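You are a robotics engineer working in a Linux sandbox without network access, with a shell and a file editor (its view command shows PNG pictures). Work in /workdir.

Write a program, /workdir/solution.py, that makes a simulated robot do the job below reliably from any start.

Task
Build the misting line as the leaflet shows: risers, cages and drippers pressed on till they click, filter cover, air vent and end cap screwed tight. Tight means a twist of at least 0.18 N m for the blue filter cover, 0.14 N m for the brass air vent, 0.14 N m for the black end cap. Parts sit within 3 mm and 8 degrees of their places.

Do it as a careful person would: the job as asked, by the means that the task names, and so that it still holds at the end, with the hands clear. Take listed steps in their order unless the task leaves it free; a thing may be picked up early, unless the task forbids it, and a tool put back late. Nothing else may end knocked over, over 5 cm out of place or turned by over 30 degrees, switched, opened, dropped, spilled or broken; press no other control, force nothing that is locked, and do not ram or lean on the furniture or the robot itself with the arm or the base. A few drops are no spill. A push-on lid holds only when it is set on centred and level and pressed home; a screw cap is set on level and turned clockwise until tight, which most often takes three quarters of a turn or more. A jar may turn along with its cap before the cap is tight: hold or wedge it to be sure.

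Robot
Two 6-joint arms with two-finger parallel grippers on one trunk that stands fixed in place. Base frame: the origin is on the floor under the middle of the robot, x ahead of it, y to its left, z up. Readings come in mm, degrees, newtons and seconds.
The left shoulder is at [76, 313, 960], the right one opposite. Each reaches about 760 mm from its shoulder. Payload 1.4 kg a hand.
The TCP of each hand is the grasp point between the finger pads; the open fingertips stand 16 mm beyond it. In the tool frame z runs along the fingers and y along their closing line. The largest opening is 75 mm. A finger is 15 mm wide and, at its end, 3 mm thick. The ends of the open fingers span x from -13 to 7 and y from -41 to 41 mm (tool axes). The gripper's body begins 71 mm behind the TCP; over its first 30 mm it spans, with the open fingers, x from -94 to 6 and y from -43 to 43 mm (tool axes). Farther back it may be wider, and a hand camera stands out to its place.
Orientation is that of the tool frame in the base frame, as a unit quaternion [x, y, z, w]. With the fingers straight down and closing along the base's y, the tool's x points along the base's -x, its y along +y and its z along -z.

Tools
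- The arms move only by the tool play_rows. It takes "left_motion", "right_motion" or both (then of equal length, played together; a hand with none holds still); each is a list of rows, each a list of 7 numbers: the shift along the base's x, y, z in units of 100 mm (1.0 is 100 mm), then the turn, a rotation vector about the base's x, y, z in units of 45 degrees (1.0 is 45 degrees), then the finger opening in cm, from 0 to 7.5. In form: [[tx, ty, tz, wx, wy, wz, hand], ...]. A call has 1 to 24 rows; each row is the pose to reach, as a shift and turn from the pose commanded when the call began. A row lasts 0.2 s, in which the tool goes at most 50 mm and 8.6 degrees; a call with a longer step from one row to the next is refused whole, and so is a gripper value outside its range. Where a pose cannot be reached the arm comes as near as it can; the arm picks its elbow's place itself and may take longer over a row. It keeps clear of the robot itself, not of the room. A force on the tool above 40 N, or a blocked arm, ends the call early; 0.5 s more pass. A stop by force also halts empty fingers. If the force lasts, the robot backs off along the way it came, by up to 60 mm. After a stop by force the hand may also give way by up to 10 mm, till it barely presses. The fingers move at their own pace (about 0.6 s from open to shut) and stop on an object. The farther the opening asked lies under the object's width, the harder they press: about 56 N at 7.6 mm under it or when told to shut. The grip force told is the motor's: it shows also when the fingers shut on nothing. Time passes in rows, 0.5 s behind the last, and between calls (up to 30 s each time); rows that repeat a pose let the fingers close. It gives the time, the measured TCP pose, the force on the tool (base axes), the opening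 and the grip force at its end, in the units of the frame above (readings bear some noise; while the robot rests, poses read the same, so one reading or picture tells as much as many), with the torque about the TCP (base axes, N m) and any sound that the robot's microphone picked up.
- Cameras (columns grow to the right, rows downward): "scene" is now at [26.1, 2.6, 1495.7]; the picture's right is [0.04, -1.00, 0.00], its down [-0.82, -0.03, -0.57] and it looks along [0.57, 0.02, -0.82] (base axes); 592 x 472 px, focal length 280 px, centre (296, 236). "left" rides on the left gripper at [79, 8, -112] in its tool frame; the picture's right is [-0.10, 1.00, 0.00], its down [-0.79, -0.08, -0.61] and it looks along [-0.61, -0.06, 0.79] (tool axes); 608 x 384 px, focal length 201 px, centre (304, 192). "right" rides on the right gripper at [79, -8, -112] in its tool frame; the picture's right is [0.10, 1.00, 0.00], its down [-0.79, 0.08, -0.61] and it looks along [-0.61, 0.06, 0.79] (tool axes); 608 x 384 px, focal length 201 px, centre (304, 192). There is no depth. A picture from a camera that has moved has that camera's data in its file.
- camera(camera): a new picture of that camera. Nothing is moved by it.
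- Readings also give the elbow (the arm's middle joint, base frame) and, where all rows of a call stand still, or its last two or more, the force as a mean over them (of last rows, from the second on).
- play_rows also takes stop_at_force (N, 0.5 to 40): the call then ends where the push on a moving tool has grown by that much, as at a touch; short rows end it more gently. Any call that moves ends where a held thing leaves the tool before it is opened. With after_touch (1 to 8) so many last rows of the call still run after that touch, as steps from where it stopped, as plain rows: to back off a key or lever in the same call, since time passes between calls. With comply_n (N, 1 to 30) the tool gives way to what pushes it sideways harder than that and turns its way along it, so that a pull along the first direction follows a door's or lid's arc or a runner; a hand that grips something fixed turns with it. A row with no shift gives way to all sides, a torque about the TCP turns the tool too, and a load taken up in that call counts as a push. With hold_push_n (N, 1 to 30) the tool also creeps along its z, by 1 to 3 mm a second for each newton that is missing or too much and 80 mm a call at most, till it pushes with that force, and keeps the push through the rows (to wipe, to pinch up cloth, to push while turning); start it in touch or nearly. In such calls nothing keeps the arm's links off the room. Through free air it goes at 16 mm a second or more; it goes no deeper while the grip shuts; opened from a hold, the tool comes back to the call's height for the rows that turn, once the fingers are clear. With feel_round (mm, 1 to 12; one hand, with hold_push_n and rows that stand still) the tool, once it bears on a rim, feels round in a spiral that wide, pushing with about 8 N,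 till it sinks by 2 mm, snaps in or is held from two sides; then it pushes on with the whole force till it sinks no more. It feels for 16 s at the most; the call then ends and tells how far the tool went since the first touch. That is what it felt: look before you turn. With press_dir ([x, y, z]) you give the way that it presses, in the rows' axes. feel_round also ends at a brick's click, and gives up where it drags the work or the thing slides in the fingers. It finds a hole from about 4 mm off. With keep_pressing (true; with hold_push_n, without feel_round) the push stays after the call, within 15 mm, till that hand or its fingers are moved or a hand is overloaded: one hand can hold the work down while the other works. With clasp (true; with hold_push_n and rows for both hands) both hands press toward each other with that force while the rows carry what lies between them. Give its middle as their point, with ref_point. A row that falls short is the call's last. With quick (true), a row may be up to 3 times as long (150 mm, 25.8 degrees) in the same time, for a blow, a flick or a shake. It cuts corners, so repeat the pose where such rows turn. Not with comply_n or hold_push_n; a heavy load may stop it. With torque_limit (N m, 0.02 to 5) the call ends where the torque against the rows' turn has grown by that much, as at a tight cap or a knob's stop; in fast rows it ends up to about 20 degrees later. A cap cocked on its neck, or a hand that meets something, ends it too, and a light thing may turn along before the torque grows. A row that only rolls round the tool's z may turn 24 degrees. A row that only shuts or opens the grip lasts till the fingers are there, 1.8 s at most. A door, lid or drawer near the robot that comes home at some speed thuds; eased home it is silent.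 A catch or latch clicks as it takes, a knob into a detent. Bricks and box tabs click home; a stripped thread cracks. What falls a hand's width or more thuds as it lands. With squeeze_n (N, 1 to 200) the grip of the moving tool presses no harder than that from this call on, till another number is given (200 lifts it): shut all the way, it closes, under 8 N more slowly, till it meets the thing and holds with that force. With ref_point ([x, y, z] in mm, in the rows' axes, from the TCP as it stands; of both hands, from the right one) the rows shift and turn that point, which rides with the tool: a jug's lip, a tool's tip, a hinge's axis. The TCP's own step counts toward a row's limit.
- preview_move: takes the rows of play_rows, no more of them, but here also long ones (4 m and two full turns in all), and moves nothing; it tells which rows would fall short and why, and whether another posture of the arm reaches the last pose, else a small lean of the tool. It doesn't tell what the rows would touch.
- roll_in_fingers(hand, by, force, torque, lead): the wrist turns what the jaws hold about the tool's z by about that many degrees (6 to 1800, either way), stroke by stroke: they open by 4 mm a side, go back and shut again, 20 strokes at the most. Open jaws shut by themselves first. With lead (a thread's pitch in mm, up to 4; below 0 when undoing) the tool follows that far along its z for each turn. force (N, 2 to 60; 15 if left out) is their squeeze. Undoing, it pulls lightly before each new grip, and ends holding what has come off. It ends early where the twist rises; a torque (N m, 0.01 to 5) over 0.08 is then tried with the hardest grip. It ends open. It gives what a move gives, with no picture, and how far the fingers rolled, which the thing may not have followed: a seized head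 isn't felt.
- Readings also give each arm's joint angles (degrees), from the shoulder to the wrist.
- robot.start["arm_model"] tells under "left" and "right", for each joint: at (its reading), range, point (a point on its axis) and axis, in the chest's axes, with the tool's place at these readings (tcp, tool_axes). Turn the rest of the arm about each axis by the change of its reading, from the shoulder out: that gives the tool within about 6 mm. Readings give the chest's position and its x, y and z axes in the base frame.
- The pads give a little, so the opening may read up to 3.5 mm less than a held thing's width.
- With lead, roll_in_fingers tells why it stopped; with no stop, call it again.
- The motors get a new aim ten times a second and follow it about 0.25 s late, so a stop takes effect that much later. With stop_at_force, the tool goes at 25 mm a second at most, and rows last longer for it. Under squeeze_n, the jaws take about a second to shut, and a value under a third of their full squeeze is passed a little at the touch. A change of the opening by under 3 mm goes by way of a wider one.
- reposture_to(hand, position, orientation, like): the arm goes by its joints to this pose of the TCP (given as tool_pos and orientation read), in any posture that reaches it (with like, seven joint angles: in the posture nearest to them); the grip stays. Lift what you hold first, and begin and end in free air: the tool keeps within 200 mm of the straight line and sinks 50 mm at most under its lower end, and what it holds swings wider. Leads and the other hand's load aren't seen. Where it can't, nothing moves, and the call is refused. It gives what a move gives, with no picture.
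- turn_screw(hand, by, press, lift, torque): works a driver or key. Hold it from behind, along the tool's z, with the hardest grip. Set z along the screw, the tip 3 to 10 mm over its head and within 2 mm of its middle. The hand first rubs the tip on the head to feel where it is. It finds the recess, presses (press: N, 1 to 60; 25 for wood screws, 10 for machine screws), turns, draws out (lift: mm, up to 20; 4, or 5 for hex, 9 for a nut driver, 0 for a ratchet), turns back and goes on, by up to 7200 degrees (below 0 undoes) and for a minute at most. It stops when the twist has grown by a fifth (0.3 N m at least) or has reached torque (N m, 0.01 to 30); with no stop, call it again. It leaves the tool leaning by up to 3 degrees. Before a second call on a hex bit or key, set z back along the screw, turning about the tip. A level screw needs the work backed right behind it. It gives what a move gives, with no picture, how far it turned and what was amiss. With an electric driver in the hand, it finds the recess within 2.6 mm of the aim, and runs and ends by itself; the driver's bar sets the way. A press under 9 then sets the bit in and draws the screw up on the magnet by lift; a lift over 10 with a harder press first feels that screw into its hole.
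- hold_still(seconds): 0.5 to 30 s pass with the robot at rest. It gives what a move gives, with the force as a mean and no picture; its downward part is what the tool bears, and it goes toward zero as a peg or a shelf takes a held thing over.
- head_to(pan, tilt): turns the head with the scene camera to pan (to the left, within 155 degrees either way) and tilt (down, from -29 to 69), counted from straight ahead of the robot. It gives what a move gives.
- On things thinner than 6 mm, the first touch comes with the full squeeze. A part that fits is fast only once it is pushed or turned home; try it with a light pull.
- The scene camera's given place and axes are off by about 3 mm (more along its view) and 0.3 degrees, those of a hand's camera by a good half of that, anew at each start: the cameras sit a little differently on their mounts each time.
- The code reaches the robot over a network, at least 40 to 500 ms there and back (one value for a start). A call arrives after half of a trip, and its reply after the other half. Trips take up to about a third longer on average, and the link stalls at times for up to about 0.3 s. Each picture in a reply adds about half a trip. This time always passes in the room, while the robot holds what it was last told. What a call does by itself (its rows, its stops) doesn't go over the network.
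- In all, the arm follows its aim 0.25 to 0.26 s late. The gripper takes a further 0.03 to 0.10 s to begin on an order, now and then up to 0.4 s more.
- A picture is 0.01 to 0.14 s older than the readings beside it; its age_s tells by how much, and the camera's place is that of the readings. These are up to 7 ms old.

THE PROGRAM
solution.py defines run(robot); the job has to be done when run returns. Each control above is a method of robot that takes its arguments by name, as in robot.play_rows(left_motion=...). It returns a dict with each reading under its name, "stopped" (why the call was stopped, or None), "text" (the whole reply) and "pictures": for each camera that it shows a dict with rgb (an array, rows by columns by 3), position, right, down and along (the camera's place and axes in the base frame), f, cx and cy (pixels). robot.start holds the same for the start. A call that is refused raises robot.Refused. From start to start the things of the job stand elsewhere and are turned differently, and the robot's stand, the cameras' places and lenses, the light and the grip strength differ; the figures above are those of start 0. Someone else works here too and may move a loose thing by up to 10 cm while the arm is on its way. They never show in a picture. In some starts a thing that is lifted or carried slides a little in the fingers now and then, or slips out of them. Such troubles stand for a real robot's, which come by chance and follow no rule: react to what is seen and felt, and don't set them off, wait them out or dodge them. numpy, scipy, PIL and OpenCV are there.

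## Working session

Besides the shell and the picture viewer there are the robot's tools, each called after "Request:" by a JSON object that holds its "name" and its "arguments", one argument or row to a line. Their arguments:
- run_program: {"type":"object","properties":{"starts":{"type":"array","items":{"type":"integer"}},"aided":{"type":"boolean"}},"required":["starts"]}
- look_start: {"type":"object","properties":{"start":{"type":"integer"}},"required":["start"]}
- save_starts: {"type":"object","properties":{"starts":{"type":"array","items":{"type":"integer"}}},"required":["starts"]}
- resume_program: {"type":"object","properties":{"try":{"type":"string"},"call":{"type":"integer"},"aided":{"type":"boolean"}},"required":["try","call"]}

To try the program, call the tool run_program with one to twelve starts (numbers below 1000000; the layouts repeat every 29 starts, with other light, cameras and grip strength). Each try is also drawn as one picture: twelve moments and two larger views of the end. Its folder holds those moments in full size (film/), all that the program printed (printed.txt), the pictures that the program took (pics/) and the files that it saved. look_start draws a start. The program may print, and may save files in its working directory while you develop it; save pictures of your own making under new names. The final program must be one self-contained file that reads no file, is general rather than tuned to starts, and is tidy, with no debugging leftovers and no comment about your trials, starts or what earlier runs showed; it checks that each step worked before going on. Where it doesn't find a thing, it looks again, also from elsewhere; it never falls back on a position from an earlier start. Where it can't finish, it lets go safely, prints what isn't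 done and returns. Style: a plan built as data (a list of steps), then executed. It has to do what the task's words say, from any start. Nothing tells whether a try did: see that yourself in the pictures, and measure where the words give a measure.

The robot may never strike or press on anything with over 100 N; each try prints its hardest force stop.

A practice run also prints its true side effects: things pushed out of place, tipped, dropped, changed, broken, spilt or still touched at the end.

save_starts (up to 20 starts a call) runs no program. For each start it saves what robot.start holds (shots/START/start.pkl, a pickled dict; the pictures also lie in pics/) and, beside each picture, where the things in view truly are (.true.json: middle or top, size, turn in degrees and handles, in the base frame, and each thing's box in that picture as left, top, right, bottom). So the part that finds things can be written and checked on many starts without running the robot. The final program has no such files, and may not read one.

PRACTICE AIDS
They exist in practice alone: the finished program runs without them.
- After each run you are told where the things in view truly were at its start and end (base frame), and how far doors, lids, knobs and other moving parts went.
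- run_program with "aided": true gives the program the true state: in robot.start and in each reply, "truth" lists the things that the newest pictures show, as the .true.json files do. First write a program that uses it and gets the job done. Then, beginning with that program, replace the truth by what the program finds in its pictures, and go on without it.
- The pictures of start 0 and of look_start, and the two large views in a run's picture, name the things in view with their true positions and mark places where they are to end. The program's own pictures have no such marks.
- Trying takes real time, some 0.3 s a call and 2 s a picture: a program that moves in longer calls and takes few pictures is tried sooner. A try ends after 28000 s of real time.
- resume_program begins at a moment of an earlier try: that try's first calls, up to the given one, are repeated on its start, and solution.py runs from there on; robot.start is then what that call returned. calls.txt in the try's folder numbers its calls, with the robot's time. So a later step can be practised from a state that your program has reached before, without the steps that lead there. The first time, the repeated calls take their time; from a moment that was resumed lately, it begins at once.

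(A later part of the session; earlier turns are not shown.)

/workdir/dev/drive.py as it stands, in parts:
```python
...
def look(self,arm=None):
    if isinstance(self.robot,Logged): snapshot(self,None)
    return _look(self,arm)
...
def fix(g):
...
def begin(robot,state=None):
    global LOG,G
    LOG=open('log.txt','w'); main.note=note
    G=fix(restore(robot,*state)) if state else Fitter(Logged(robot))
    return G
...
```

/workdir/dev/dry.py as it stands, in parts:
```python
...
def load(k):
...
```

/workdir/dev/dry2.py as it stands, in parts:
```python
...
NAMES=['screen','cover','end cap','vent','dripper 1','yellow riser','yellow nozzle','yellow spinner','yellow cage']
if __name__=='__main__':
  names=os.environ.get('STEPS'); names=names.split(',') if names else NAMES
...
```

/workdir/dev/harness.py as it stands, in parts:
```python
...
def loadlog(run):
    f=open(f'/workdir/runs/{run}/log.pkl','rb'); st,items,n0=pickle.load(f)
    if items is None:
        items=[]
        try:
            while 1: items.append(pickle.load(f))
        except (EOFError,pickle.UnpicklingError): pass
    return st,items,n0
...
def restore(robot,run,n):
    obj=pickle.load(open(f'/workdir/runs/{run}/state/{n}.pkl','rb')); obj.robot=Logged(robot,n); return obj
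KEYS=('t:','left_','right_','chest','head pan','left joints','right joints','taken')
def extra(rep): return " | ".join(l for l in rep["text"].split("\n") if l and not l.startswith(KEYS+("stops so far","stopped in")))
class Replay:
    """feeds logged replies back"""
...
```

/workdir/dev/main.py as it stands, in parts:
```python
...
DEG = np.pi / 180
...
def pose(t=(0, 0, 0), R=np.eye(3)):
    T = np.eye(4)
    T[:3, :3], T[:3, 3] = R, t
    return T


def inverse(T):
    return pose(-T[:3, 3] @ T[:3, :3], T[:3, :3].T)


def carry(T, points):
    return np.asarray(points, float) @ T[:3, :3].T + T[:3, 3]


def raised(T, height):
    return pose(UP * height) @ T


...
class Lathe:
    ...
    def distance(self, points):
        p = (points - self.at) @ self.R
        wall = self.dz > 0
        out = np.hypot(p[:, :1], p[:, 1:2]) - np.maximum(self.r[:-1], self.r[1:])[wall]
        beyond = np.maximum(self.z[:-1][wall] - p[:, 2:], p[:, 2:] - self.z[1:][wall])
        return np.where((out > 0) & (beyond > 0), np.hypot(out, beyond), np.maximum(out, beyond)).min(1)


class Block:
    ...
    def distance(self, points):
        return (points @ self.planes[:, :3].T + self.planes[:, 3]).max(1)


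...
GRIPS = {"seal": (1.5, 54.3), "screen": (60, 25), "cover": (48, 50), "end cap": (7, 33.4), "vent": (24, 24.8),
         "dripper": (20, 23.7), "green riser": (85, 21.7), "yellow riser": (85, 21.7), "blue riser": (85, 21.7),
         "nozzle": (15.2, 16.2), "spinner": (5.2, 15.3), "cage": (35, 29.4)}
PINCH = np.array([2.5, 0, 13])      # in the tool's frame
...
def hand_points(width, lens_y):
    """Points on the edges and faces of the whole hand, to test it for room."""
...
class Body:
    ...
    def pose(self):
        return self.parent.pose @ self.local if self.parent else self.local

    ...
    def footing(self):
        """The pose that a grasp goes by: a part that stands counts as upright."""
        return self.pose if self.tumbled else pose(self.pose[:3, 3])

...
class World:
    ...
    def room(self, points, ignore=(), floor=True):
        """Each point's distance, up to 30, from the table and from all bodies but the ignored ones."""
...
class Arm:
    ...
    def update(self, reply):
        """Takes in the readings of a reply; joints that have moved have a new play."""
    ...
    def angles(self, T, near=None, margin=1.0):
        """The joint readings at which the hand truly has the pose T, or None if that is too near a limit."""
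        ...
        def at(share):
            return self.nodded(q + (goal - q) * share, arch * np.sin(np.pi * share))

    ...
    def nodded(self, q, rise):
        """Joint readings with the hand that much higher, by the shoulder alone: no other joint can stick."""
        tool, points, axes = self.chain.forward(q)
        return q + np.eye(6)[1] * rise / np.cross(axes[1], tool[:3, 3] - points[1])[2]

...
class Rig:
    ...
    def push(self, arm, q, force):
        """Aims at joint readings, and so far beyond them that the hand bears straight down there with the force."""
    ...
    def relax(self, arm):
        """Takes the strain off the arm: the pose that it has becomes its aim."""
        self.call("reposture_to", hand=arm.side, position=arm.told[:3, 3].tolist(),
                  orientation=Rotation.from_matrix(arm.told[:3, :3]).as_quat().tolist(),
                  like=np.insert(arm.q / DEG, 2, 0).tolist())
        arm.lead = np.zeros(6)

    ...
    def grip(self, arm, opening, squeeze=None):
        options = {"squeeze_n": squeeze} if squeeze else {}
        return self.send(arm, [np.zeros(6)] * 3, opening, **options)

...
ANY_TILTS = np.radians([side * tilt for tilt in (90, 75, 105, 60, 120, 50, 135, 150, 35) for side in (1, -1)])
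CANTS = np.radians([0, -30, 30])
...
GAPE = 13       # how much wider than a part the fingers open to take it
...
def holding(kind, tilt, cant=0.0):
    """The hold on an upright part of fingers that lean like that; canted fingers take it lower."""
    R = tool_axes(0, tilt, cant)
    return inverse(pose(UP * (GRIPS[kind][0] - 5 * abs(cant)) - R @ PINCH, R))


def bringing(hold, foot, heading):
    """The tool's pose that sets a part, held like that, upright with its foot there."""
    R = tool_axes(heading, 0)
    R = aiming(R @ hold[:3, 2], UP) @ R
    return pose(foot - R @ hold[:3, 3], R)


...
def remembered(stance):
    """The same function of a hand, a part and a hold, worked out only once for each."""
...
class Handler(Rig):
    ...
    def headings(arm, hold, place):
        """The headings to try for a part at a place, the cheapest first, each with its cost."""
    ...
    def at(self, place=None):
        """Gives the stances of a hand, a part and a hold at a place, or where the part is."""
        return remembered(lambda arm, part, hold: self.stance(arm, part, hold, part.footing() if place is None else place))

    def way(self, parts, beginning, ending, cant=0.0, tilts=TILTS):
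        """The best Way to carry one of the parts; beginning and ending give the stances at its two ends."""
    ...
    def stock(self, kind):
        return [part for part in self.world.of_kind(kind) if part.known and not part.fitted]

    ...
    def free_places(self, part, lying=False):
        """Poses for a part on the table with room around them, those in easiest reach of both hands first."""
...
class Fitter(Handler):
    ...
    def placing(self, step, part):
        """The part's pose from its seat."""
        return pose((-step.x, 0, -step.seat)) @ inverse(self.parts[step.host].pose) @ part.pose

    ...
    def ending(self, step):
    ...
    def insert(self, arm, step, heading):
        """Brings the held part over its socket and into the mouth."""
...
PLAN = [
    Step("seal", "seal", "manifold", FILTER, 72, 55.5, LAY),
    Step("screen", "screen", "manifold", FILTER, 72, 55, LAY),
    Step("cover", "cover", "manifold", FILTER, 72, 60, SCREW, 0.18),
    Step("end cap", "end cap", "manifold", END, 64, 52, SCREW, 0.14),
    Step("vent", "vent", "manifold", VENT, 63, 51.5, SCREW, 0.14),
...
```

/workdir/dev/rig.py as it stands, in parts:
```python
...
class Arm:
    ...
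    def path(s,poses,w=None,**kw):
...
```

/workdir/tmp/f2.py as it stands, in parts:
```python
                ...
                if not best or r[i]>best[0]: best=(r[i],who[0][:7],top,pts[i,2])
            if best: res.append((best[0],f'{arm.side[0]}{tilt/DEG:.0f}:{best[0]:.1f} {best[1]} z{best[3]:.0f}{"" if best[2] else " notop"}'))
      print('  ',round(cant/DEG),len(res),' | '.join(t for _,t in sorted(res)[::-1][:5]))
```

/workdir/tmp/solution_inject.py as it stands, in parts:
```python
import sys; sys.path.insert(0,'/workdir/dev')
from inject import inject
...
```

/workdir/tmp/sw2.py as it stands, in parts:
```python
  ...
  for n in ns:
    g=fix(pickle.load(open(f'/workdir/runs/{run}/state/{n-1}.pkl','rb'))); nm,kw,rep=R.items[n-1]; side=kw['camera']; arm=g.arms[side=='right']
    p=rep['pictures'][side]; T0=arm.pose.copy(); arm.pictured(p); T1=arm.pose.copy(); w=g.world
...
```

```bash
cd /workdir/dev; cat > ../tmp/f3.py <<'E'
import sys; sys.path.insert(0,'/workdir/dev')
from drive import *
def state(run,n=None):
    ns=sorted(int(f[:-4]) for f in os.listdir(f'/workdir/runs/{run}/state')); n=max(i for i in ns if n is None or i<=n)
    return fix(pickle.load(open(f'/workdir/runs/{run}/state/{n}.pkl','rb')))
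def why(g,p,place=None,cants=CANTS,tilts=ANY_TILTS):
    w=g.world; P=p.footing() if place is None else place
    for cant in cants:
      res=[]
      for tilt in tilts:
        for arm in g.arms:
            hold=holding(p.kind,tilt,cant); best=None
            for c,h in g.headings(arm,hold,P):
                T=P@bringing(hold,0,h); q=arm.angles(T)
                if q is None: continue
                top=arm.angles(raised(T,40),q) is not None
                pts=hand_points(round(GRIPS[p.kind][1]+GAPE),arm.mount[1,3]); need=np.minimum(0.2 + 0.12 * np.linalg.norm(pts - PINCH - pts * [0, 1, 0], axis=1), 11)
                r=w.room(carry(T,pts),[p])/need; i=r.argmin()
                who=[b.kind for b in w.bodies if b.known and b is not p and min(pc.distance(carry(inverse(b.pose)@T,pts[i:i+1]))[0] for pc in b.pieces)<r[i]*need[i]+.01] or ['table']
                if not best or r[i]>best[0]: best=(r[i],who[0][:7],top,pts[i,2])
            if best: res.append((best[0],f'{arm.side[0]}{tilt/DEG:.0f}:{best[0]:.1f} {best[1]} z{best[3]:.0f}{"" if best[2] else " notop"}'))
      print('  ',round(cant/DEG),len(res),' | '.join(t for _,t in sorted(res)[::-1][:5]))
if __name__=='__main__':
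  for a in sys.argv[1:]:
    run,n,name=a.split(':'); g=state(run,int(n)); step=next(s for s in PLAN if s.name==name.replace('_',' ')); p=g.stock(step.kind)[0]
    print(a,p.pose[:3,3],p.pose[:3,2],p.tumbled); why(g,p)
    here=g.at(); e=remembered(g.ending(step))
    for place in itertools.islice(g.free_places(p,True),28):
        f=g.way([p],here,g.at(place),0,ANY_TILTS); s=g.way([p],g.at(place),e)
        if f or s: print(place[:3,3].round(),place[:3,2].round(1),f and (f.arm.side,round(np.arccos(-f.hold[2,2])/DEG),round(f.cost,1)),s and (s.arm.side,round(np.arccos(-s.hold[2,2])/DEG),round(s.cost,1)))
E
python3 ../tmp/f3.py 035_start13:9999:blue_cage 035_start12:9999:blue_cage
```

```text
035_start13:9999:blue_cage [ 499.07 -301.46  782.67] [ 0.01  0.   -1.  ] True
   0 6 r-150:2.7 table z-56 | r-135:2.7 table z-104 | r150:0.7 table z15 | r-120:-1.0 table z-123 | r135:-1.1 table z-56
   -30 6 r-150:1.9 table z15 | r150:-0.9 table z15 notop | r-135:-2.2 table z15 | r135:-3.8 table z15 | r-120:-5.0 table z15
   30 6 r-150:1.9 table z15 notop | r150:-0.9 table z15 notop | r-135:-2.2 table z15 notop | r135:-3.8 table z15 | r-120:-5.1 table z15
[415.  15. 740.] [0. 0. 1.] None ('right', 55, 0.2)
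[415.  -6. 755.] [0. 1. 0.] None ('left', 67, 2.5)
[415.  36. 755.] [ 0. -1.  0.] None ('left', 67, 3.3)
[430.  -0. 755.] [-0.7  0.7  0. ] None ('right', 61, 0.7)
[430.  30. 755.] [-0.7 -0.7  0. ] None ('left', 65, 1.2)
[370. -45. 740.] [0. 0. 1.] None ('right', 55, 0.2)
[430.  75. 740.] [0. 0. 1.] None ('right', 55, 0.2)
[430.  54. 755.] [0. 1. 0.] None ('left', 58, 0.8)
[430.  96. 755.] [ 0. -1.  0.] None ('left', 67, 1.8)
[445.  60. 755.] [-0.7  0.7  0. ] None ('right', 65, 1.3)
[445.  90. 755.] [-0.7 -0.7  0. ] None ('left', 58, 0.7)
[370.  60. 740.] [0. 0. 1.] None ('right', 55, 0.2)
[370.  39. 755.] [0. 1. 0.] None ('left', 58, 0.8)
[370.  81. 755.] [ 0. -1.  0.] None ('left', 65, 0.8)
[385.  45. 755.] [-0.7  0.7  0. ] None ('right', 67, 0.9)
[385.  75. 755.] [-0.7 -0.7  0. ] None ('left', 58, 0.7)
[355.  45. 755.] [0.7 0.7 0. ] None ('left', 67, 1.1)
[355.  75. 755.] [ 0.7 -0.7  0. ] None ('right', 67, 1.4)
[ 430. -120.  740.] [0. 0. 1.] None ('right', 55, 0.2)
[430. -99. 755.] [ 0. -1.  0.] None ('right', 58, 0.8)
[ 445. -135.  755.] [-0.7  0.7  0. ] None ('right', 67, 1.4)
[ 445. -105.  755.] [-0.7 -0.7  0. ] None ('left', 67, 3.0)
035_start12:9999:blue_cage [ 359.56 -298.02  782.27] [ 0.02  0.01 -1.  ] True
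   0 8 r-150:2.7 table z-56 | r-135:2.7 table z-104 | l-135:2.7 table z-104 | r150:0.4 table z15 | l-120:-0.9 table z-123
   -30 10 r-150:1.5 table z15 | r150:-1.1 table z15 | r-135:-2.6 table z15 | l-135:-2.6 table z15 | r135:-4.0 table z15
   30 9 r-150:1.4 table z15 | r150:-1.1 table z15 | r-135:-2.6 table z15 | l-135:-3.5 table z15 | r135:-4.0 table z15 notop
[430.   0. 740.] [0. 0. 1.] None ('right', 40, 0.1)
[445. -15. 755.] [-0.7  0.7  0. ] None ('right', 67, 1.3)
[445.  15. 755.] [-0.7 -0.7  0. ] None ('left', 67, 0.8)
[415.  15. 755.] [ 0.7 -0.7  0. ] None ('right', 67, 2.3)
[430. -60. 740.] [0. 0. 1.] None ('right', 40, 0.1)
[430. -81. 755.] [0. 1. 0.] None ('right', 67, 1.4)
[430. -39. 755.] [ 0. -1.  0.] None ('right', 67, 1.5)
[445. -75. 755.] [-0.7  0.7  0. ] None ('right', 61, 0.7)
[445. -45. 755.] [-0.7 -0.7  0. ] None ('left', 67, 2.1)
[370. -15. 740.] [0. 0. 1.] None ('right', 40, 0.1)
[385. -30. 755.] [-0.7  0.7  0. ] None ('right', 67, 0.8)
[385.   0. 755.] [-0.7 -0.7  0. ] None ('left', 67, 0.8)
[355. -30. 755.] [0.7 0.7 0. ] None ('left', 67, 1.3)
[355.   0. 755.] [ 0.7 -0.7  0. ] None ('right', 67, 1.1)
[ 370. -180.  740.] [0. 0. 1.] None ('right', 40, 0.1)
[ 370. -201.  755.] [0. 1. 0.] None ('right', 67, 1.2)
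[ 370. -159.  755.] [ 0. -1.  0.] None ('right', 58, 0.7)
[ 385. -195.  755.] [-0.7  0.7  0. ] None ('right', 65, 1.4)
[ 355. -165.  755.] [ 0.7 -0.7  0. ] None ('right', 67, 2.0)
```

```bash
cd /workdir; for s in 9 10 11 12 13; do echo "== $s"; grep -A7 -E "examine.*True" runs/035_start$s/log.txt | grep -E "hover|around|grip|held" | sed 's/^ *//; s/part=//; s/moved=//; s/shift=//' | cut -c1-75 | paste -sd' ' | fold -w 4000 | cut -c1-1300; done; grep -E "^\s*\[(8[0-9]|9[0-9])\]" runs/035_start10/log.txt | cut -c1-140 | head; grep -E "^\s*\[(7[0-9]|8[0-9])\]" runs/035_start9/log.txt | cut -c1-140;  grep -E "^\s*\[(1[012][0-9])\]" runs/035_start12/log.txt | cut -c1-170
```

```text
== 9
[75] hover dripper:0.60 [0.39 -0.47 -0] [81] around dripper:0.49 off=[-1.2 -0.52 -2.5] [185] hover blue riser:0.90 [-0.57 -0.4 1.4] [190] around blue riser:0.82 off=[1.1 0.28 -1.2] [193] grip width=20.40 [195] held blue riser:0.84 width=20.40 [-0.04 -0.03 0.57 0.06 -0.26 -0.07] [198] held blue riser:0.83 width=20.40 [-0.06 0.03 -0.04 -0.01 -0.14 0.02] [339] hover spinner:0.82 [0.01 -0.01 -0.01] [344] around spinner:0.70 off=[-1.3 0.15 -0.39] [347] grip width=13.90 [349] held spinner:0.76 width=13.90 [0.01 -0.09 0.09 0.23 0.54 -0.24] [352] held spinner:0.82 width=13.90 [-0.06 0 0.08 -0.14 -0.38 0.14] [430] hover cage:0.71 [-0.04 -0 -0.01] [435] around cage:0.63 off=[1.1 -1.1 -1.8] [438] grip width=27.90 [440] held cage:0.73 width=27.90 [-0.17 -0.02 -0.08 0.01 -0.38 -0.02] [443] held cage:0.35 width=27.90 [0 -0 0 -0 0 0]
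== 10
[47] hover dripper:0.65 [0.09 -0.01 0.04] [52] around dripper:0.56 off=[0.74 1.0 -1.1] [55] grip width=22.50 [57] held dripper:0.70 width=22.20 [0.37 0.1 -0.72 -0.08 1.9 0.1] [60] held dripper:0.71 width=22.20 [-0.5 0.17 -0.13 -0.23 -5.5 0.31] [337] hover nozzle:0.79 [-0 0.22 0] [342] around nozzle:0.64 off=[0.16 1.5 -1.5] [345] grip width=15.00 [347] held nozzle:0.70 width=15.00 [1.1 0.57 0.54 -0.62 0.44 0.75] [350] held nozzle:0.79 width=15.00 [-0.1 0.1 0.04 -0.29 -0.14 0.37] [485] hover cage:0.76 [0.09 0.08 -0] [490] around cage:0.59 off=[-0.92 -0.18 -2.8] [492] grip width=28.00 [494] held cage:0.75 width=28.00 [1.3 0.14 -0.43 -0.13 1.2 0.2] [497] held cage:0.74 width=28.00 [-0 0.02 -0.05 0.01 -0 -0.01]
== 11
[82] hover dripper:0.30 [0 0 0] [87] around dripper:0.25 off=[0.3 0.56 -0.78] [88] grip width=23.20 [91] held dripper:0.13 width=23.20 [0 0 0 0 0 0] [136] hover dripper:0.70 [0.83 -1.2 -1.1] [142] around dripper:0.54 off=[0.24 -0.62 0.17] [143] grip width=22.30 [145] held dripper:0.62 width=22.30 [0.6 -0.14 -0.16 -0.01 -1.5 0.52] [148] held dripper:0.78 width=22.30 [0.02 0.03 -0.29 0.01 -0.57 -0.1] [220] hover green riser:0.34 [0 0 0] [225] around green riser:0.29 off=[-0.02 -0.13 -1.2] [227] grip width=20.60 [229] held green riser:0.39 width=20.60 [0 0 0 0 0 0] [233] held green riser:0.73 width=20.60 [-0.66 -1.6 -0.86 0.49 0.25 -0.96] [335] hover nozzle:0.73 [-0.48 -2.8 0.79] [341] around nozzle:0.72 off=[-0.73 2.1 -0.12] [348] grip width=14.80 [350] held nozzle:0.62 width=14.80 [-0.66 -0.02 -0.13 0.01 -0.54 -0.01] [353] held nozzle:0.86 width=14.80 [-0.12 -0.01 -0.04 0.04 -0.59 -0.04] [527] hover spinner:0.66 [-0.46 -0.12 0.18] [533] around spinner:0.71 off=[0.61 -0.8 -0.07] [536] grip width=13.90 [538] held spinner:0.65 width=13.90 [-0.08 -0.01 -0.02 0.25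 -0.3 -0.3] [541] held spinner:0.83 width=13.90 [-0.07 0.01 0.07 -0.11 0.46 0.14] [624] hover cage:0.79 [-0.01 0.01 0] [630] around cage:0.52 off=[0.42 1.5 -0.42] [633] grip width=28.10 [635] held cage:0.75 width=28.10 [-0.11 
== 12
[75] hover dripper:0.59 [-0.38 0.34 1.1] [82] around dripper:0.52 off=[0.87 1.2 -2.5] [86] grip width=24.10 [88] held dripper:0.37 width=24.10 [0 0 0 0 0 0] [92] held dripper:0.81 width=24.10 [0.52 2.8 -0.18 1.3 -2.2 2.6] [225] hover yellow riser:0.70 [0.05 0.24 0.07] [230] around yellow riser:0.74 off=[1.7 0.76 0.52] [233] grip width=20.80 [235] held yellow riser:0.57 width=20.80 [-0.48 1.0 -0.02 -0.51 -0.27 0.5] [238] held yellow riser:0.67 width=20.80 [0.08 0.15 -0.11 -0.11 0.04 0.11] [324] hover nozzle:0.71 [-0.02 0.04 -0] [329] around nozzle:0.76 off=[0.31 0.79 -0.11] [331] grip width=14.90 [333] held nozzle:0.59 width=14.90 [0.16 -0.57 0.04 0.83 -0.08 -0.83] [336] held nozzle:0.76 width=14.90 [-0.12 0.07 -0.07 0.12 -0.32 -0.13] [533] hover cage:0.66 [0.03 -0.04 -0.01] [538] around cage:0.70 off=[0.83 0.28 -1.8] [541] grip width=28.10 [543] held cage:0.70 width=28.10 [0.11 -0.02 0.19 0.16 0.64 -0.16] [546] held cage:0.80 width=28.10 [-0.05 -0.02 -0.48 0.02 -0.15 -0.02]
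== 13
[91] hover dripper:0.56 [0.07 0.01 -0] [100] around dripper:0.42 off=[-0.82 1.4 -3.2] [104] grip width=24.40 [106] held dripper:0.49 width=24.40 [-2.2 5.8 -0.27 6.6 -0.08 5.6] [109] held dripper:0.34 width=24.40 [-0 0 -0 0.01 -0 0] [135] hover dripper:0.56 [-0.43 0.61 0.12] [142] around dripper:0.51 off=[0.39 0.23 -0.1] [143] grip width=22.40 [145] held dripper:0.68 width=22.40 [0.5 0.22 0.54 -0.12 -0.84 0.17] [148] held dripper:0.80 width=22.40 [-0.73 -0.07 0.03 0.02 -3.7 0] [314] hover yellow riser:0.51 [-0.87 1.4 -4.6] [321] around yellow riser:0.51 off=[0.68 0.36 -2.0] [326] grip width=20.40 [328] held yellow riser:0.59 width=20.40 [4.1 5.5 -2.1 -1.7 2.5 2.8] [332] held yellow riser:0.50 width=20.40 [0.04 -0.06 -0.12 0.02 -0.12 -0.03 [408] hover nozzle:0.75 [-0.1 0.1 -0.05] [414] around nozzle:0.73 off=[0.49 -0.05 -3.1] [417] grip width=14.80 [419] held nozzle:0.64 width=14.80 [-0.79 -0.15 -0.07 0.19 -0.41 -0.16] [422] held nozzle:0.65 width=14.80 [-0.27 0.03 0.17 0.15 -0.96 -0.14] [649] hover spinner:0.89 [-0.6 -0.28 -0] [654] around spinner:0.77 off=[1.2 0.85 -1.5] [657] grip width=14.40 [659] held spinner:0.74 width=14.40 [0.85 -0.07 0.56 -0.1 -0.43 0.06] [662] held spinner:0.70 width=14.40 [0.03 -0.04 0.05 0.22 0.24 -0.13]
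  [82] hover part=dripper:0.30 moved=[0 0 0]
  [87] around part=dripper:0.18 off=[0.81 -0.66 -1.6]
  [87] trouble step=dripper 2 what=the dripper isn't between the fingers heard=snap
  [90] way arm=right cost=0.22 angles=[40.0 343.0 18.3] sign=0.64
  [93] hover part=dripper:0.28 moved=[0 0 0]
  [99] around part=dripper:0.18 off=[-0.24 0.63 -0.69]
  [99] trouble step=dripper 2 what=the dripper isn't between the fingers heard=snap
  [73] examine spot=[551.6 19.7 752.0] views=3 found=True fit=[0.7 1.1 1.2] foot=[536.0 18.6 764.8] axis=[0.78 -0.02 -0.63]
  [73] way arm=left cost=4.46 angles=[135.0 294.0 308.0] place=[370.0 -72.2 751.9 0 -1.0 0] sign=0.61
  [75] hover part=dripper:0.60 moved=[0.39 -0.47 -0]
  [81] around part=dripper:0.49 off=[-1.2 -0.52 -2.5]
  [83] trouble step=dripper 2 what=out of reach heard=thud
  [86] trouble step=dripper 2 what=no way to bring a dripper to its place heard=thud
  [86] trouble step=dripper 2 what=no way to bring a dripper to its place heard=thud
  [86] trouble step=dripper 2 what=no way to bring a dripper to its place heard=thud
  [86] trouble step=dripper 2 what=no way to bring a dripper to its place heard=thud
  [86] trouble step=dripper 2 what=no way to bring a dripper to its place heard=thud
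  [86] trouble step=dripper 2 what=no way to bring a dripper to its place heard=thud
  [86] trouble step=dripper 2 what=no way to bring a dripper to its place heard=thud
  [88] way arm=left cost=0.10 angles=[45.0 -25.1 -19.5] sign=0.71
  [101] hover part=dripper:0.53 moved=[0.09 -0.13 0.08]
  [107] around part=dripper:0.51 off=[-0.17 0.97 -1.1]
  [109] rest off=[0.26 -0.64 0.23] elbow=78.20
  [110] grip width=22.40
  [112] held part=dripper:0.66 width=22.40 shift=[0.51 0.24 -0.29 -0.38 1.1 0.88]
  [116] held part=dripper:0.72 width=22.40 shift=[0.15 -0.03 -0.23 0.02 0.35 -0.07]
  [118] held part=dripper:0.74 width=22.40 shift=[0.12 -0 -0.16 0 0.17 -0.02]
  [121] in aim=[1.1 -0.54 3.0] nod=[-0.03 -0.17 -4.8] at=[-0.03 -0.17 -4.8] want=[0 0] force=[-0.5 0.4 0.5] elbow=61.80
  [123] push n=2 at=[-0.81 1.2 1.1] force=[-2.8 2.0 5.5] part=dripper:0.74
  [124] push n=4 at=[0.23 0.15 0.56] force=[-0.4 -0.8 6.3] part=dripper:0.74
  [125] push n=7 at=[-0.8 -0.13 -1.8] force=[-2.6 1.9 9.9] part=dripper:0.74
  [126] trouble step=dripper 2 what=the left arm was stopped: stopped in row 7 (left hand): the arm was blocked; the commanded pose is now the measured one
```

```bash
cd /workdir; grep -E "^\s*\[(12[6-9]|1[3-6][0-9])\]" runs/035_start12/log.txt | cut -c1-150; cd dev; python3 - <<'E'
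from harness import *
st,items,n0=loadlog('035_start12')
for i in range(120,150):
    nm,k,rep=items[i]
    if rep and nm!='camera': print(i+1,nm,np.round(rep['left_tool_pos'],1),np.round(rep['left_force']),rep['left_width'],extra(rep)[:110])
E
```

```text
  [126] trouble step=dripper 2 what=the left arm was stopped: stopped in row 7 (left hand): the arm was blocked; the commanded pose is now the measure
  [132] held part=dripper:0.70 width=22.40 shift=[0.08 -0.01 -0.14 0.01 0.04 -0.04]
  [135] held part=dripper:0.66 width=22.40 shift=[0.07 -0.01 -0.13 0.02 0.03 -0.04]
  [140] in aim=[0.58 -0.24 3.3] nod=[0.97 -0.03 0.41] at=[-0.13 0.89 -6.1] want=[0 0] force=[0.7 -0.7 0.7] elbow=61.20
  [142] push n=2 at=[-0.59 0.68 0.95] force=[-1.8 -0.4 3.6] part=dripper:0.66
  [143] push n=4 at=[-1.0 0.43 -0.55] force=[-3.6 2.7 6.5] part=dripper:0.66
  [144] push n=7 at=[-1.7 0.12 -2.2] force=[-1.6 0.9 9.2] part=dripper:0.66
  [145] trouble step=dripper 2 what=the left arm was stopped: stopped in row 7 (left hand): the arm was blocked; the commanded pose is now the measure
  [151] held part=dripper:0.70 width=22.40 shift=[0.06 -0.01 -0.12 0.01 0.03 -0.03]
  [153] held part=dripper:0.70 width=22.40 shift=[0.05 -0.01 -0.11 0.01 0.01 -0.03]
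  [158] in aim=[1.1 -1.3 5.1] nod=[0.68 -0.49 -0.01] at=[-0.89 0.3 -8.0] want=[0 0] force=[0.8 -1.2 -0.2] elbow=60.60
  [160] push n=2 at=[0.03 -0.23 -0.33] force=[-1.1 1.0 4.0] heard=snap part=dripper:0.70
  [164] left part=dripper:0.62 at=[-0.06 0.05 0.27] lean=[-0.07 -0.37]
  [164] way arm=left cost=0.05 angles=[40.0 -31.7 -26.2] sign=0.64
  [167] hover part=green riser:0.79 moved=[0 -0 -0.01]
121 play_rows [ 565.9 -162.3  827.9] [-0.  0.  0.] 22.4 
122 play_rows [ 566.8 -161.7  821.6] [-1.  1.  3.] 22.4 
123 play_rows [ 566.8 -161.4  820. ] [-3.  2.  6.] 22.4 
124 play_rows [ 565.7 -162.5  819.4] [-0. -1.  6.] 22.4 
125 play_rows [ 565.6 -161.7  817.2] [-3.  2. 10.] 22.4 
126 play_rows [ 567.3 -161.6  821.8] [-1.  2.  2.] 22.4 
127 reposture_to [ 566.9 -161.9  822. ] [-2.  0.  1.] 22.4 
128 play_rows [ 566.6 -161.3  859.7] [ 2.  0. -0.] 22.4 
130 play_rows [ 564.4 -162.2  909.9] [-1.  2. -0.] 22.4 
131 play_rows [ 568.  -160.5  862.4] [-1.  1.  1.] 22.4 
133 play_rows [ 567.  -161.6  841.9] [1. 0. 0.] 22.4 
134 play_rows [ 566.6 -161.3  837.9] [-2.  1.  0.] 22.4 
136 play_rows [ 565.8 -162.5  836.6] [ 0.  0. -0.] 22.4 
137 play_rows [ 567.2 -162.   836.2] [ 0.  1. -0.] 22.4 
138 play_rows [ 566.7 -162.8  836.3] [-1. -0.  0.] 22.4 
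139 play_rows [ 567.1 -162.6  833.4] [ 1. -0.  1.] 22.4 
140 play_rows [ 566.1 -161.8  826.8] [ 1. -1.  1.] 22.4 
141 play_rows [ 567.8 -161.2  821. ] [-4.  4.  2.] 22.4 
142 play_rows [ 566.6 -162.1  820.2] [-2. -0.  4.] 22.4 
143 play_rows [ 566.4 -161.6  818.7] [-4.  3.  6.] 22.4 
144 play_rows [ 566.2 -161.2  817.1] [-2.  1.  9.] 22.4 
145 play_rows [ 567.4 -161.9  821.9] [-2.  2.  2.] 22.4 
146 reposture_to [ 567.6 -161.8  822.9] [-1.  0.  1.] 22.4 
147 play_rows [ 565.7 -162.9  859.6] [-2.  2.  0.] 22.4 
149 play_rows [ 565.8 -162.2  909.9] [ 2. -1. -1.] 22.4 
150 play_rows [ 565.6 -160.1  861.1] [ 2. -2.  0.] 22.4 
```

```bash
cd /workdir; ls runs/035_start12/state | sort -n | tr '\n' ' ' | cut -c1-200; cat > solution.py <<'E'
import sys; sys.path.insert(0,'/workdir/dev')
from drive import *
import drive as D
def truth(g,arm,tag):
    rep=g.robot.camera(camera=arm.side); t=rep['truth']; t=t['things'] if isinstance(t,dict) else t
    print(tag,[(x['centre'],x.get('tilt'),{k:v for k,v in x.items() if k not in('name','centre','tilt','box','size')}) for x in t if 'dripper' in x['name']],g.heard)
def run(robot):
    g=begin(robot,('035_start12',117)); arm=g.arms[0]; part=arm.load; step=PLAN[6]
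    R=Replay('035_start12',117); real=g.robot; g.robot=R; g.look(arm)
    for i in range(118,124): arm.update(R.items[i][2])
    g.robot=real; real.n=124
    print('est',g.placing(step,part)[:3,3],np.degrees(g.placing(step,part)[:2,2]),'foot',part.pose[:3,3],np.degrees(part.pose[:2,2]))
    truth(g,arm,'pressed')
    g.look(arm); print('est',g.placing(step,part)[:3,3],np.degrees(g.placing(step,part)[:2,2]))
    g.relax(arm); truth(g,arm,'relaxed')
    g.grip(arm,30); truth(g,arm,'open')
    g.grip(arm,0); truth(g,arm,'shut')
    for f in (2,4):
        g.push(arm,arm.nodded(arm.here(),-0.5),f); truth(g,arm,f'push {f}')
E
```

```text
3.pkl 5.pkl 7.pkl 9.pkl 12.pkl 14.pkl 16.pkl 17.pkl 18.pkl 24.pkl 30.pkl 33.pkl 37.pkl 45.pkl 46.pkl 48.pkl 55.pkl 58.pkl 64.pkl 66.pkl 68.pkl 70.pkl 74.pkl 81.pkl 87.pkl 91.pkl 97.pkl 100.pkl 106.pkl
```

Request:
{"name": "resume_program", "arguments": {
  "try": "035_start12",
  "call": 124,
  "aided": true
}}

```text
start 12: the program ran to its end; ended at 264 s after 12 calls; force stops 0; side effects: mist dripper is still touched; picture: runs/036_start12/film.png
truly, at the start (base frame, mm): orange nozzle middle [440.0, -168.0, 768.0], turned -60.0 degrees; white spinner middle [344.0, 41.0, 745.0], turned -62.0 degrees; orange nozzle middle [461.0, -205.0, 768.0], turned -60.0 degrees; white spinner middle [359.0, 4.0, 745.0], turned -65.0 degrees; orange nozzle middle [483.0, -242.0, 768.0], turned -60.0 degrees; white spinner middle [422.0, -70.0, 745.0], turned -110.0 degrees; filter screen middle [437.0, 282.0, 775.0], turned -84.0 degrees; rubber seal middle [395.0, 113.0, 758.0], turned -109.0 degrees; green riser middle [491.0, 39.0, 790.0], turned -81.0 degrees; grey cage middle [350.0, -223.0, 761.0], turned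 -62.0 degrees; yellow riser middle [477.0, 128.0, 790.0], turned -81.0 degrees; grey cage middle [451.0, -344.0, 761.0], turned -97.0 degrees; blue riser middle [484.0, 83.0, 790.0], turned -81.0 degrees; grey cage middle [560.0, -329.0, 761.0], turned -89.0 degrees; red dripper middle [498.0, -6.0, 764.0], turned -81.0 degrees; red dripper middle [505.0, -50.0, 764.0], turned -81.0 degrees
truly, at the end (base frame, mm): orange nozzle middle [440.0, -168.0, 768.0], turned -60.0 degrees; white spinner middle [344.0, 41.0, 745.0], turned -62.0 degrees; orange nozzle middle [461.0, -205.0, 768.0], turned -60.0 degrees; white spinner middle [359.0, 4.0, 745.0], turned -65.0 degrees; orange nozzle middle [483.0, -242.0, 768.0], turned -60.0 degrees; white spinner middle [422.0, -70.0, 745.0], turned -110.0 degrees; filter screen middle [437.0, 282.0, 775.0], turned -84.0 degrees; rubber seal middle [395.0, 113.0, 758.0], turned -109.0 degrees; green riser middle [490.0, 38.0, 790.0], turned -82.0 degrees; grey cage middle [350.0, -223.0, 761.0], turned -62.0 degrees; yellow riser middle [477.0, 127.0, 790.0], turned -82.0 degrees; grey cage middle [451.0, -344.0, 761.0], turned -97.0 degrees; blue riser middle [483.0, 82.0, 790.0], turned -82.0 degrees; grey cage middle [560.0, -329.0, 761.0], turned -89.0 degrees; red dripper middle [575.0, -165.0, 807.0], turned 14.0 degrees; red dripper middle [575.0, -123.0, 807.0], turned -91.0 degrees
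est [0.23 0.15 0.56] [ 0.34 -0.59] foot [ 573.22 -167.93  788.42] [-0.42 -0.35]
pressed [([574.0, -165.0, 807.0], 6, {'yaw': 8.0, 'foot_top_z': [788.0, 827.0]}), ([575.0, -123.0, 807.0], 0, {'yaw': -91.0, 'foot_top_z': [789.0, 825.0]})] 
est [0.3  0.52 1.67] [ 0.22 -0.45]
relaxed [([574.0, -165.0, 807.0], 6, {'yaw': 8.0, 'foot_top_z': [788.0, 827.0]}), ([575.0, -123.0, 807.0], 0, {'yaw': -91.0, 'foot_top_z': [789.0, 825.0]})] 
open [([575.0, -165.0, 808.0], 0, {'yaw': 14.0, 'foot_top_z': [790.0, 826.0]}), ([575.0, -123.0, 807.0], 0, {'yaw': -91.0, 'foot_top_z': [789.0, 825.0]})] 
shut [([575.0, -165.0, 808.0], 0, {'yaw': 14.0, 'foot_top_z': [790.0, 826.0]}), ([575.0, -123.0, 807.0], 0, {'yaw': -91.0, 'foot_top_z': [789.0, 825.0]})] 
push 2 [([575.0, -165.0, 808.0], 0, {'yaw': 14.0, 'foot_top_z': [789.0, 826.0]}), ([575.0, -123.0, 807.0], 0, {'yaw': -91.0, 'foot_top_z': [789.0, 825.0]})] 
push 4 [([575.0, -165.0, 807.0], 0, {'yaw': 14.0, 'foot_top_z': [789.0, 825.0]}), ([575.0, -123.0, 807.0], 0, {'yaw': -91.0, 'foot_top_z': [789.0, 825.0]})] snap
```

```bash
cd /workdir; cp tmp/final_v1.py solution.py; cat runs/02[5-9]_*/log.txt runs/03[0-2]_*/log.txt runs/035_*/log.txt 2>/dev/null | grep -E "push n=.*snap" | sed -E 's/.*n=([0-9]+).*part=([a-z ]+):.*/\2 \1/; s/(green|blue|yellow) //' | sort | uniq -c; cat runs/02[5-9]_*/log.txt runs/03[0-2]_*/log.txt runs/035_*/log.txt 2>/dev/null | grep -B3 "doesn't go home" | cut -c1-120 | tail -40
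```

```text
     63 cage 2
     42 dripper 2
      2 dripper 4
      1 dripper 7
     58 riser 2
     12 riser 4
  [922] in aim=[0.36 0.12 4.3] nod=[-0.08 0.24 -3.5] at=[-0.08 0.24 -3.5] force=[0.2 -1.1 1.0] elbow=64.60
  [925] push n=2 at=[1.6 4.0 3.8] force=[0.2 -0.4 4.0] part=spinner:0.33
  [927] push n=4 at=[1.8 4.3 2.8] force=[1.4 -1.0 4.5] part=spinner:0.45
  [927] trouble step=green spinner what=the spinner doesn't go home
--
  [945] in aim=[1.6 -0.92 6.7] nod=[0.26 0.78 -4.4] at=[0.26 0.78 -4.4] force=[-1.0 0.9 -0.4] elbow=65.70
  [948] push n=2 at=[0.27 2.8 2.6] force=[-1.7 -0.2 2.6] part=spinner:0.66
  [950] push n=4 at=[-0.24 2.8 2.3] force=[-0.2 0.5 3.7] part=spinner:0.64
  [950] trouble step=green spinner what=the spinner doesn't go home
--
  [40] in aim=[1.1 0.25 3.9] nod=[0.81 0.64 -2.7] at=[0.28 0.46 -7.3] force=[0.6 0.1 0.3] elbow=74.20
  [43] push n=2 at=[-0.48 0.51 3.1] force=[-1.5 -0.1 4.1] part=seal:0.32
  [45] push n=4 at=[-0.55 0.59 3.0] force=[-0.7 0.9 6.2] part=seal:0.33
  [45] trouble step=seal what=the seal doesn't go home
--
  [60] in aim=[0.67 0.82 2.3] nod=[0.68 1.0 -4.6] at=[0.68 1.0 -4.6] force=[-0.3 -0.6 -0.1] elbow=74.60
  [63] push n=2 at=[-0.19 0.54 3.2] force=[-2.0 0.6 4.8] part=seal:0.33
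  [65] push n=4 at=[-0.17 0.53 3.2] force=[-1.8 -0.9 6.0] part=seal:0.27
  [65] trouble step=seal what=the seal doesn't go home
--
  [87] in aim=[2.1 0.12 5.9] nod=[0.34 0.24 -1.4] at=[-0.44 -0.16 -5.4] force=[1.1 0.6 0.7] elbow=74.60
  [90] push n=2 at=[0.11 0.6 3.2] force=[-1.6 1.0 4.6] part=seal:0.32
  [92] push n=4 at=[-0.08 0.6 3.2] force=[-1.5 -0.6 7.5] part=seal:0.32
  [92] trouble step=seal what=the seal doesn't go home
--
  [142] in aim=[0.64 -0.07 3.6] nod=[-0.54 1.9 -2.2] at=[-0.48 0.47 -6.1] force=[-0.1 0 0.7] elbow=74.50
  [145] push n=2 at=[-0.41 0.64 3.1] force=[-1.8 0 3.6] part=seal:0.31
  [147] push n=4 at=[-0.4 0.64 3.0] force=[-3.3 0.3 5.2] part=seal:0.38
  [147] trouble step=seal what=the seal doesn't go home
--
  [219] in aim=[1.1 -0.49 6.2] nod=[-0.27 0.66 -1.9] at=[-1.1 1.2 -5.0] force=[2.1 0 0.8] elbow=74.10
  [222] push n=2 at=[0.56 0.58 3.3] force=[-1.1 -0.4 3.2] part=seal:0.31
  [224] push n=4 at=[0.6 0.59 3.2] force=[-0.7 -0.4 5.3] part=seal:0.36
  [224] trouble step=seal what=the seal doesn't go home
--
  [89] in aim=[1.1 -0.57 4.6] nod=[0.13 -0.14 -1.8] at=[-0.31 -0.32 -7.1] force=[1.6 -0.3 1.3] elbow=72.90
  [92] push n=2 at=[0.23 1.1 2.9] force=[-2.7 0.1 3.6] part=seal:0.31
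  [94] push n=4 at=[0.14 1.2 2.8] force=[1.9 0.9 7.1] part=seal:0.29
  [94] trouble step=seal what=the seal doesn't go home
```

```bash
cd /workdir/dev; python3 ov.py 035 45 10:82 10:87 11:82 11:220 13:109 11:657
```

```text
10:82 dripper:0.30
10:87 spinner:0.67 dripper:0.18
11:82 dripper:0.30
11:220 
13:109 end cap:0.64 dripper*:0.34 nozzle:0.76
11:657 cage:0.11
```

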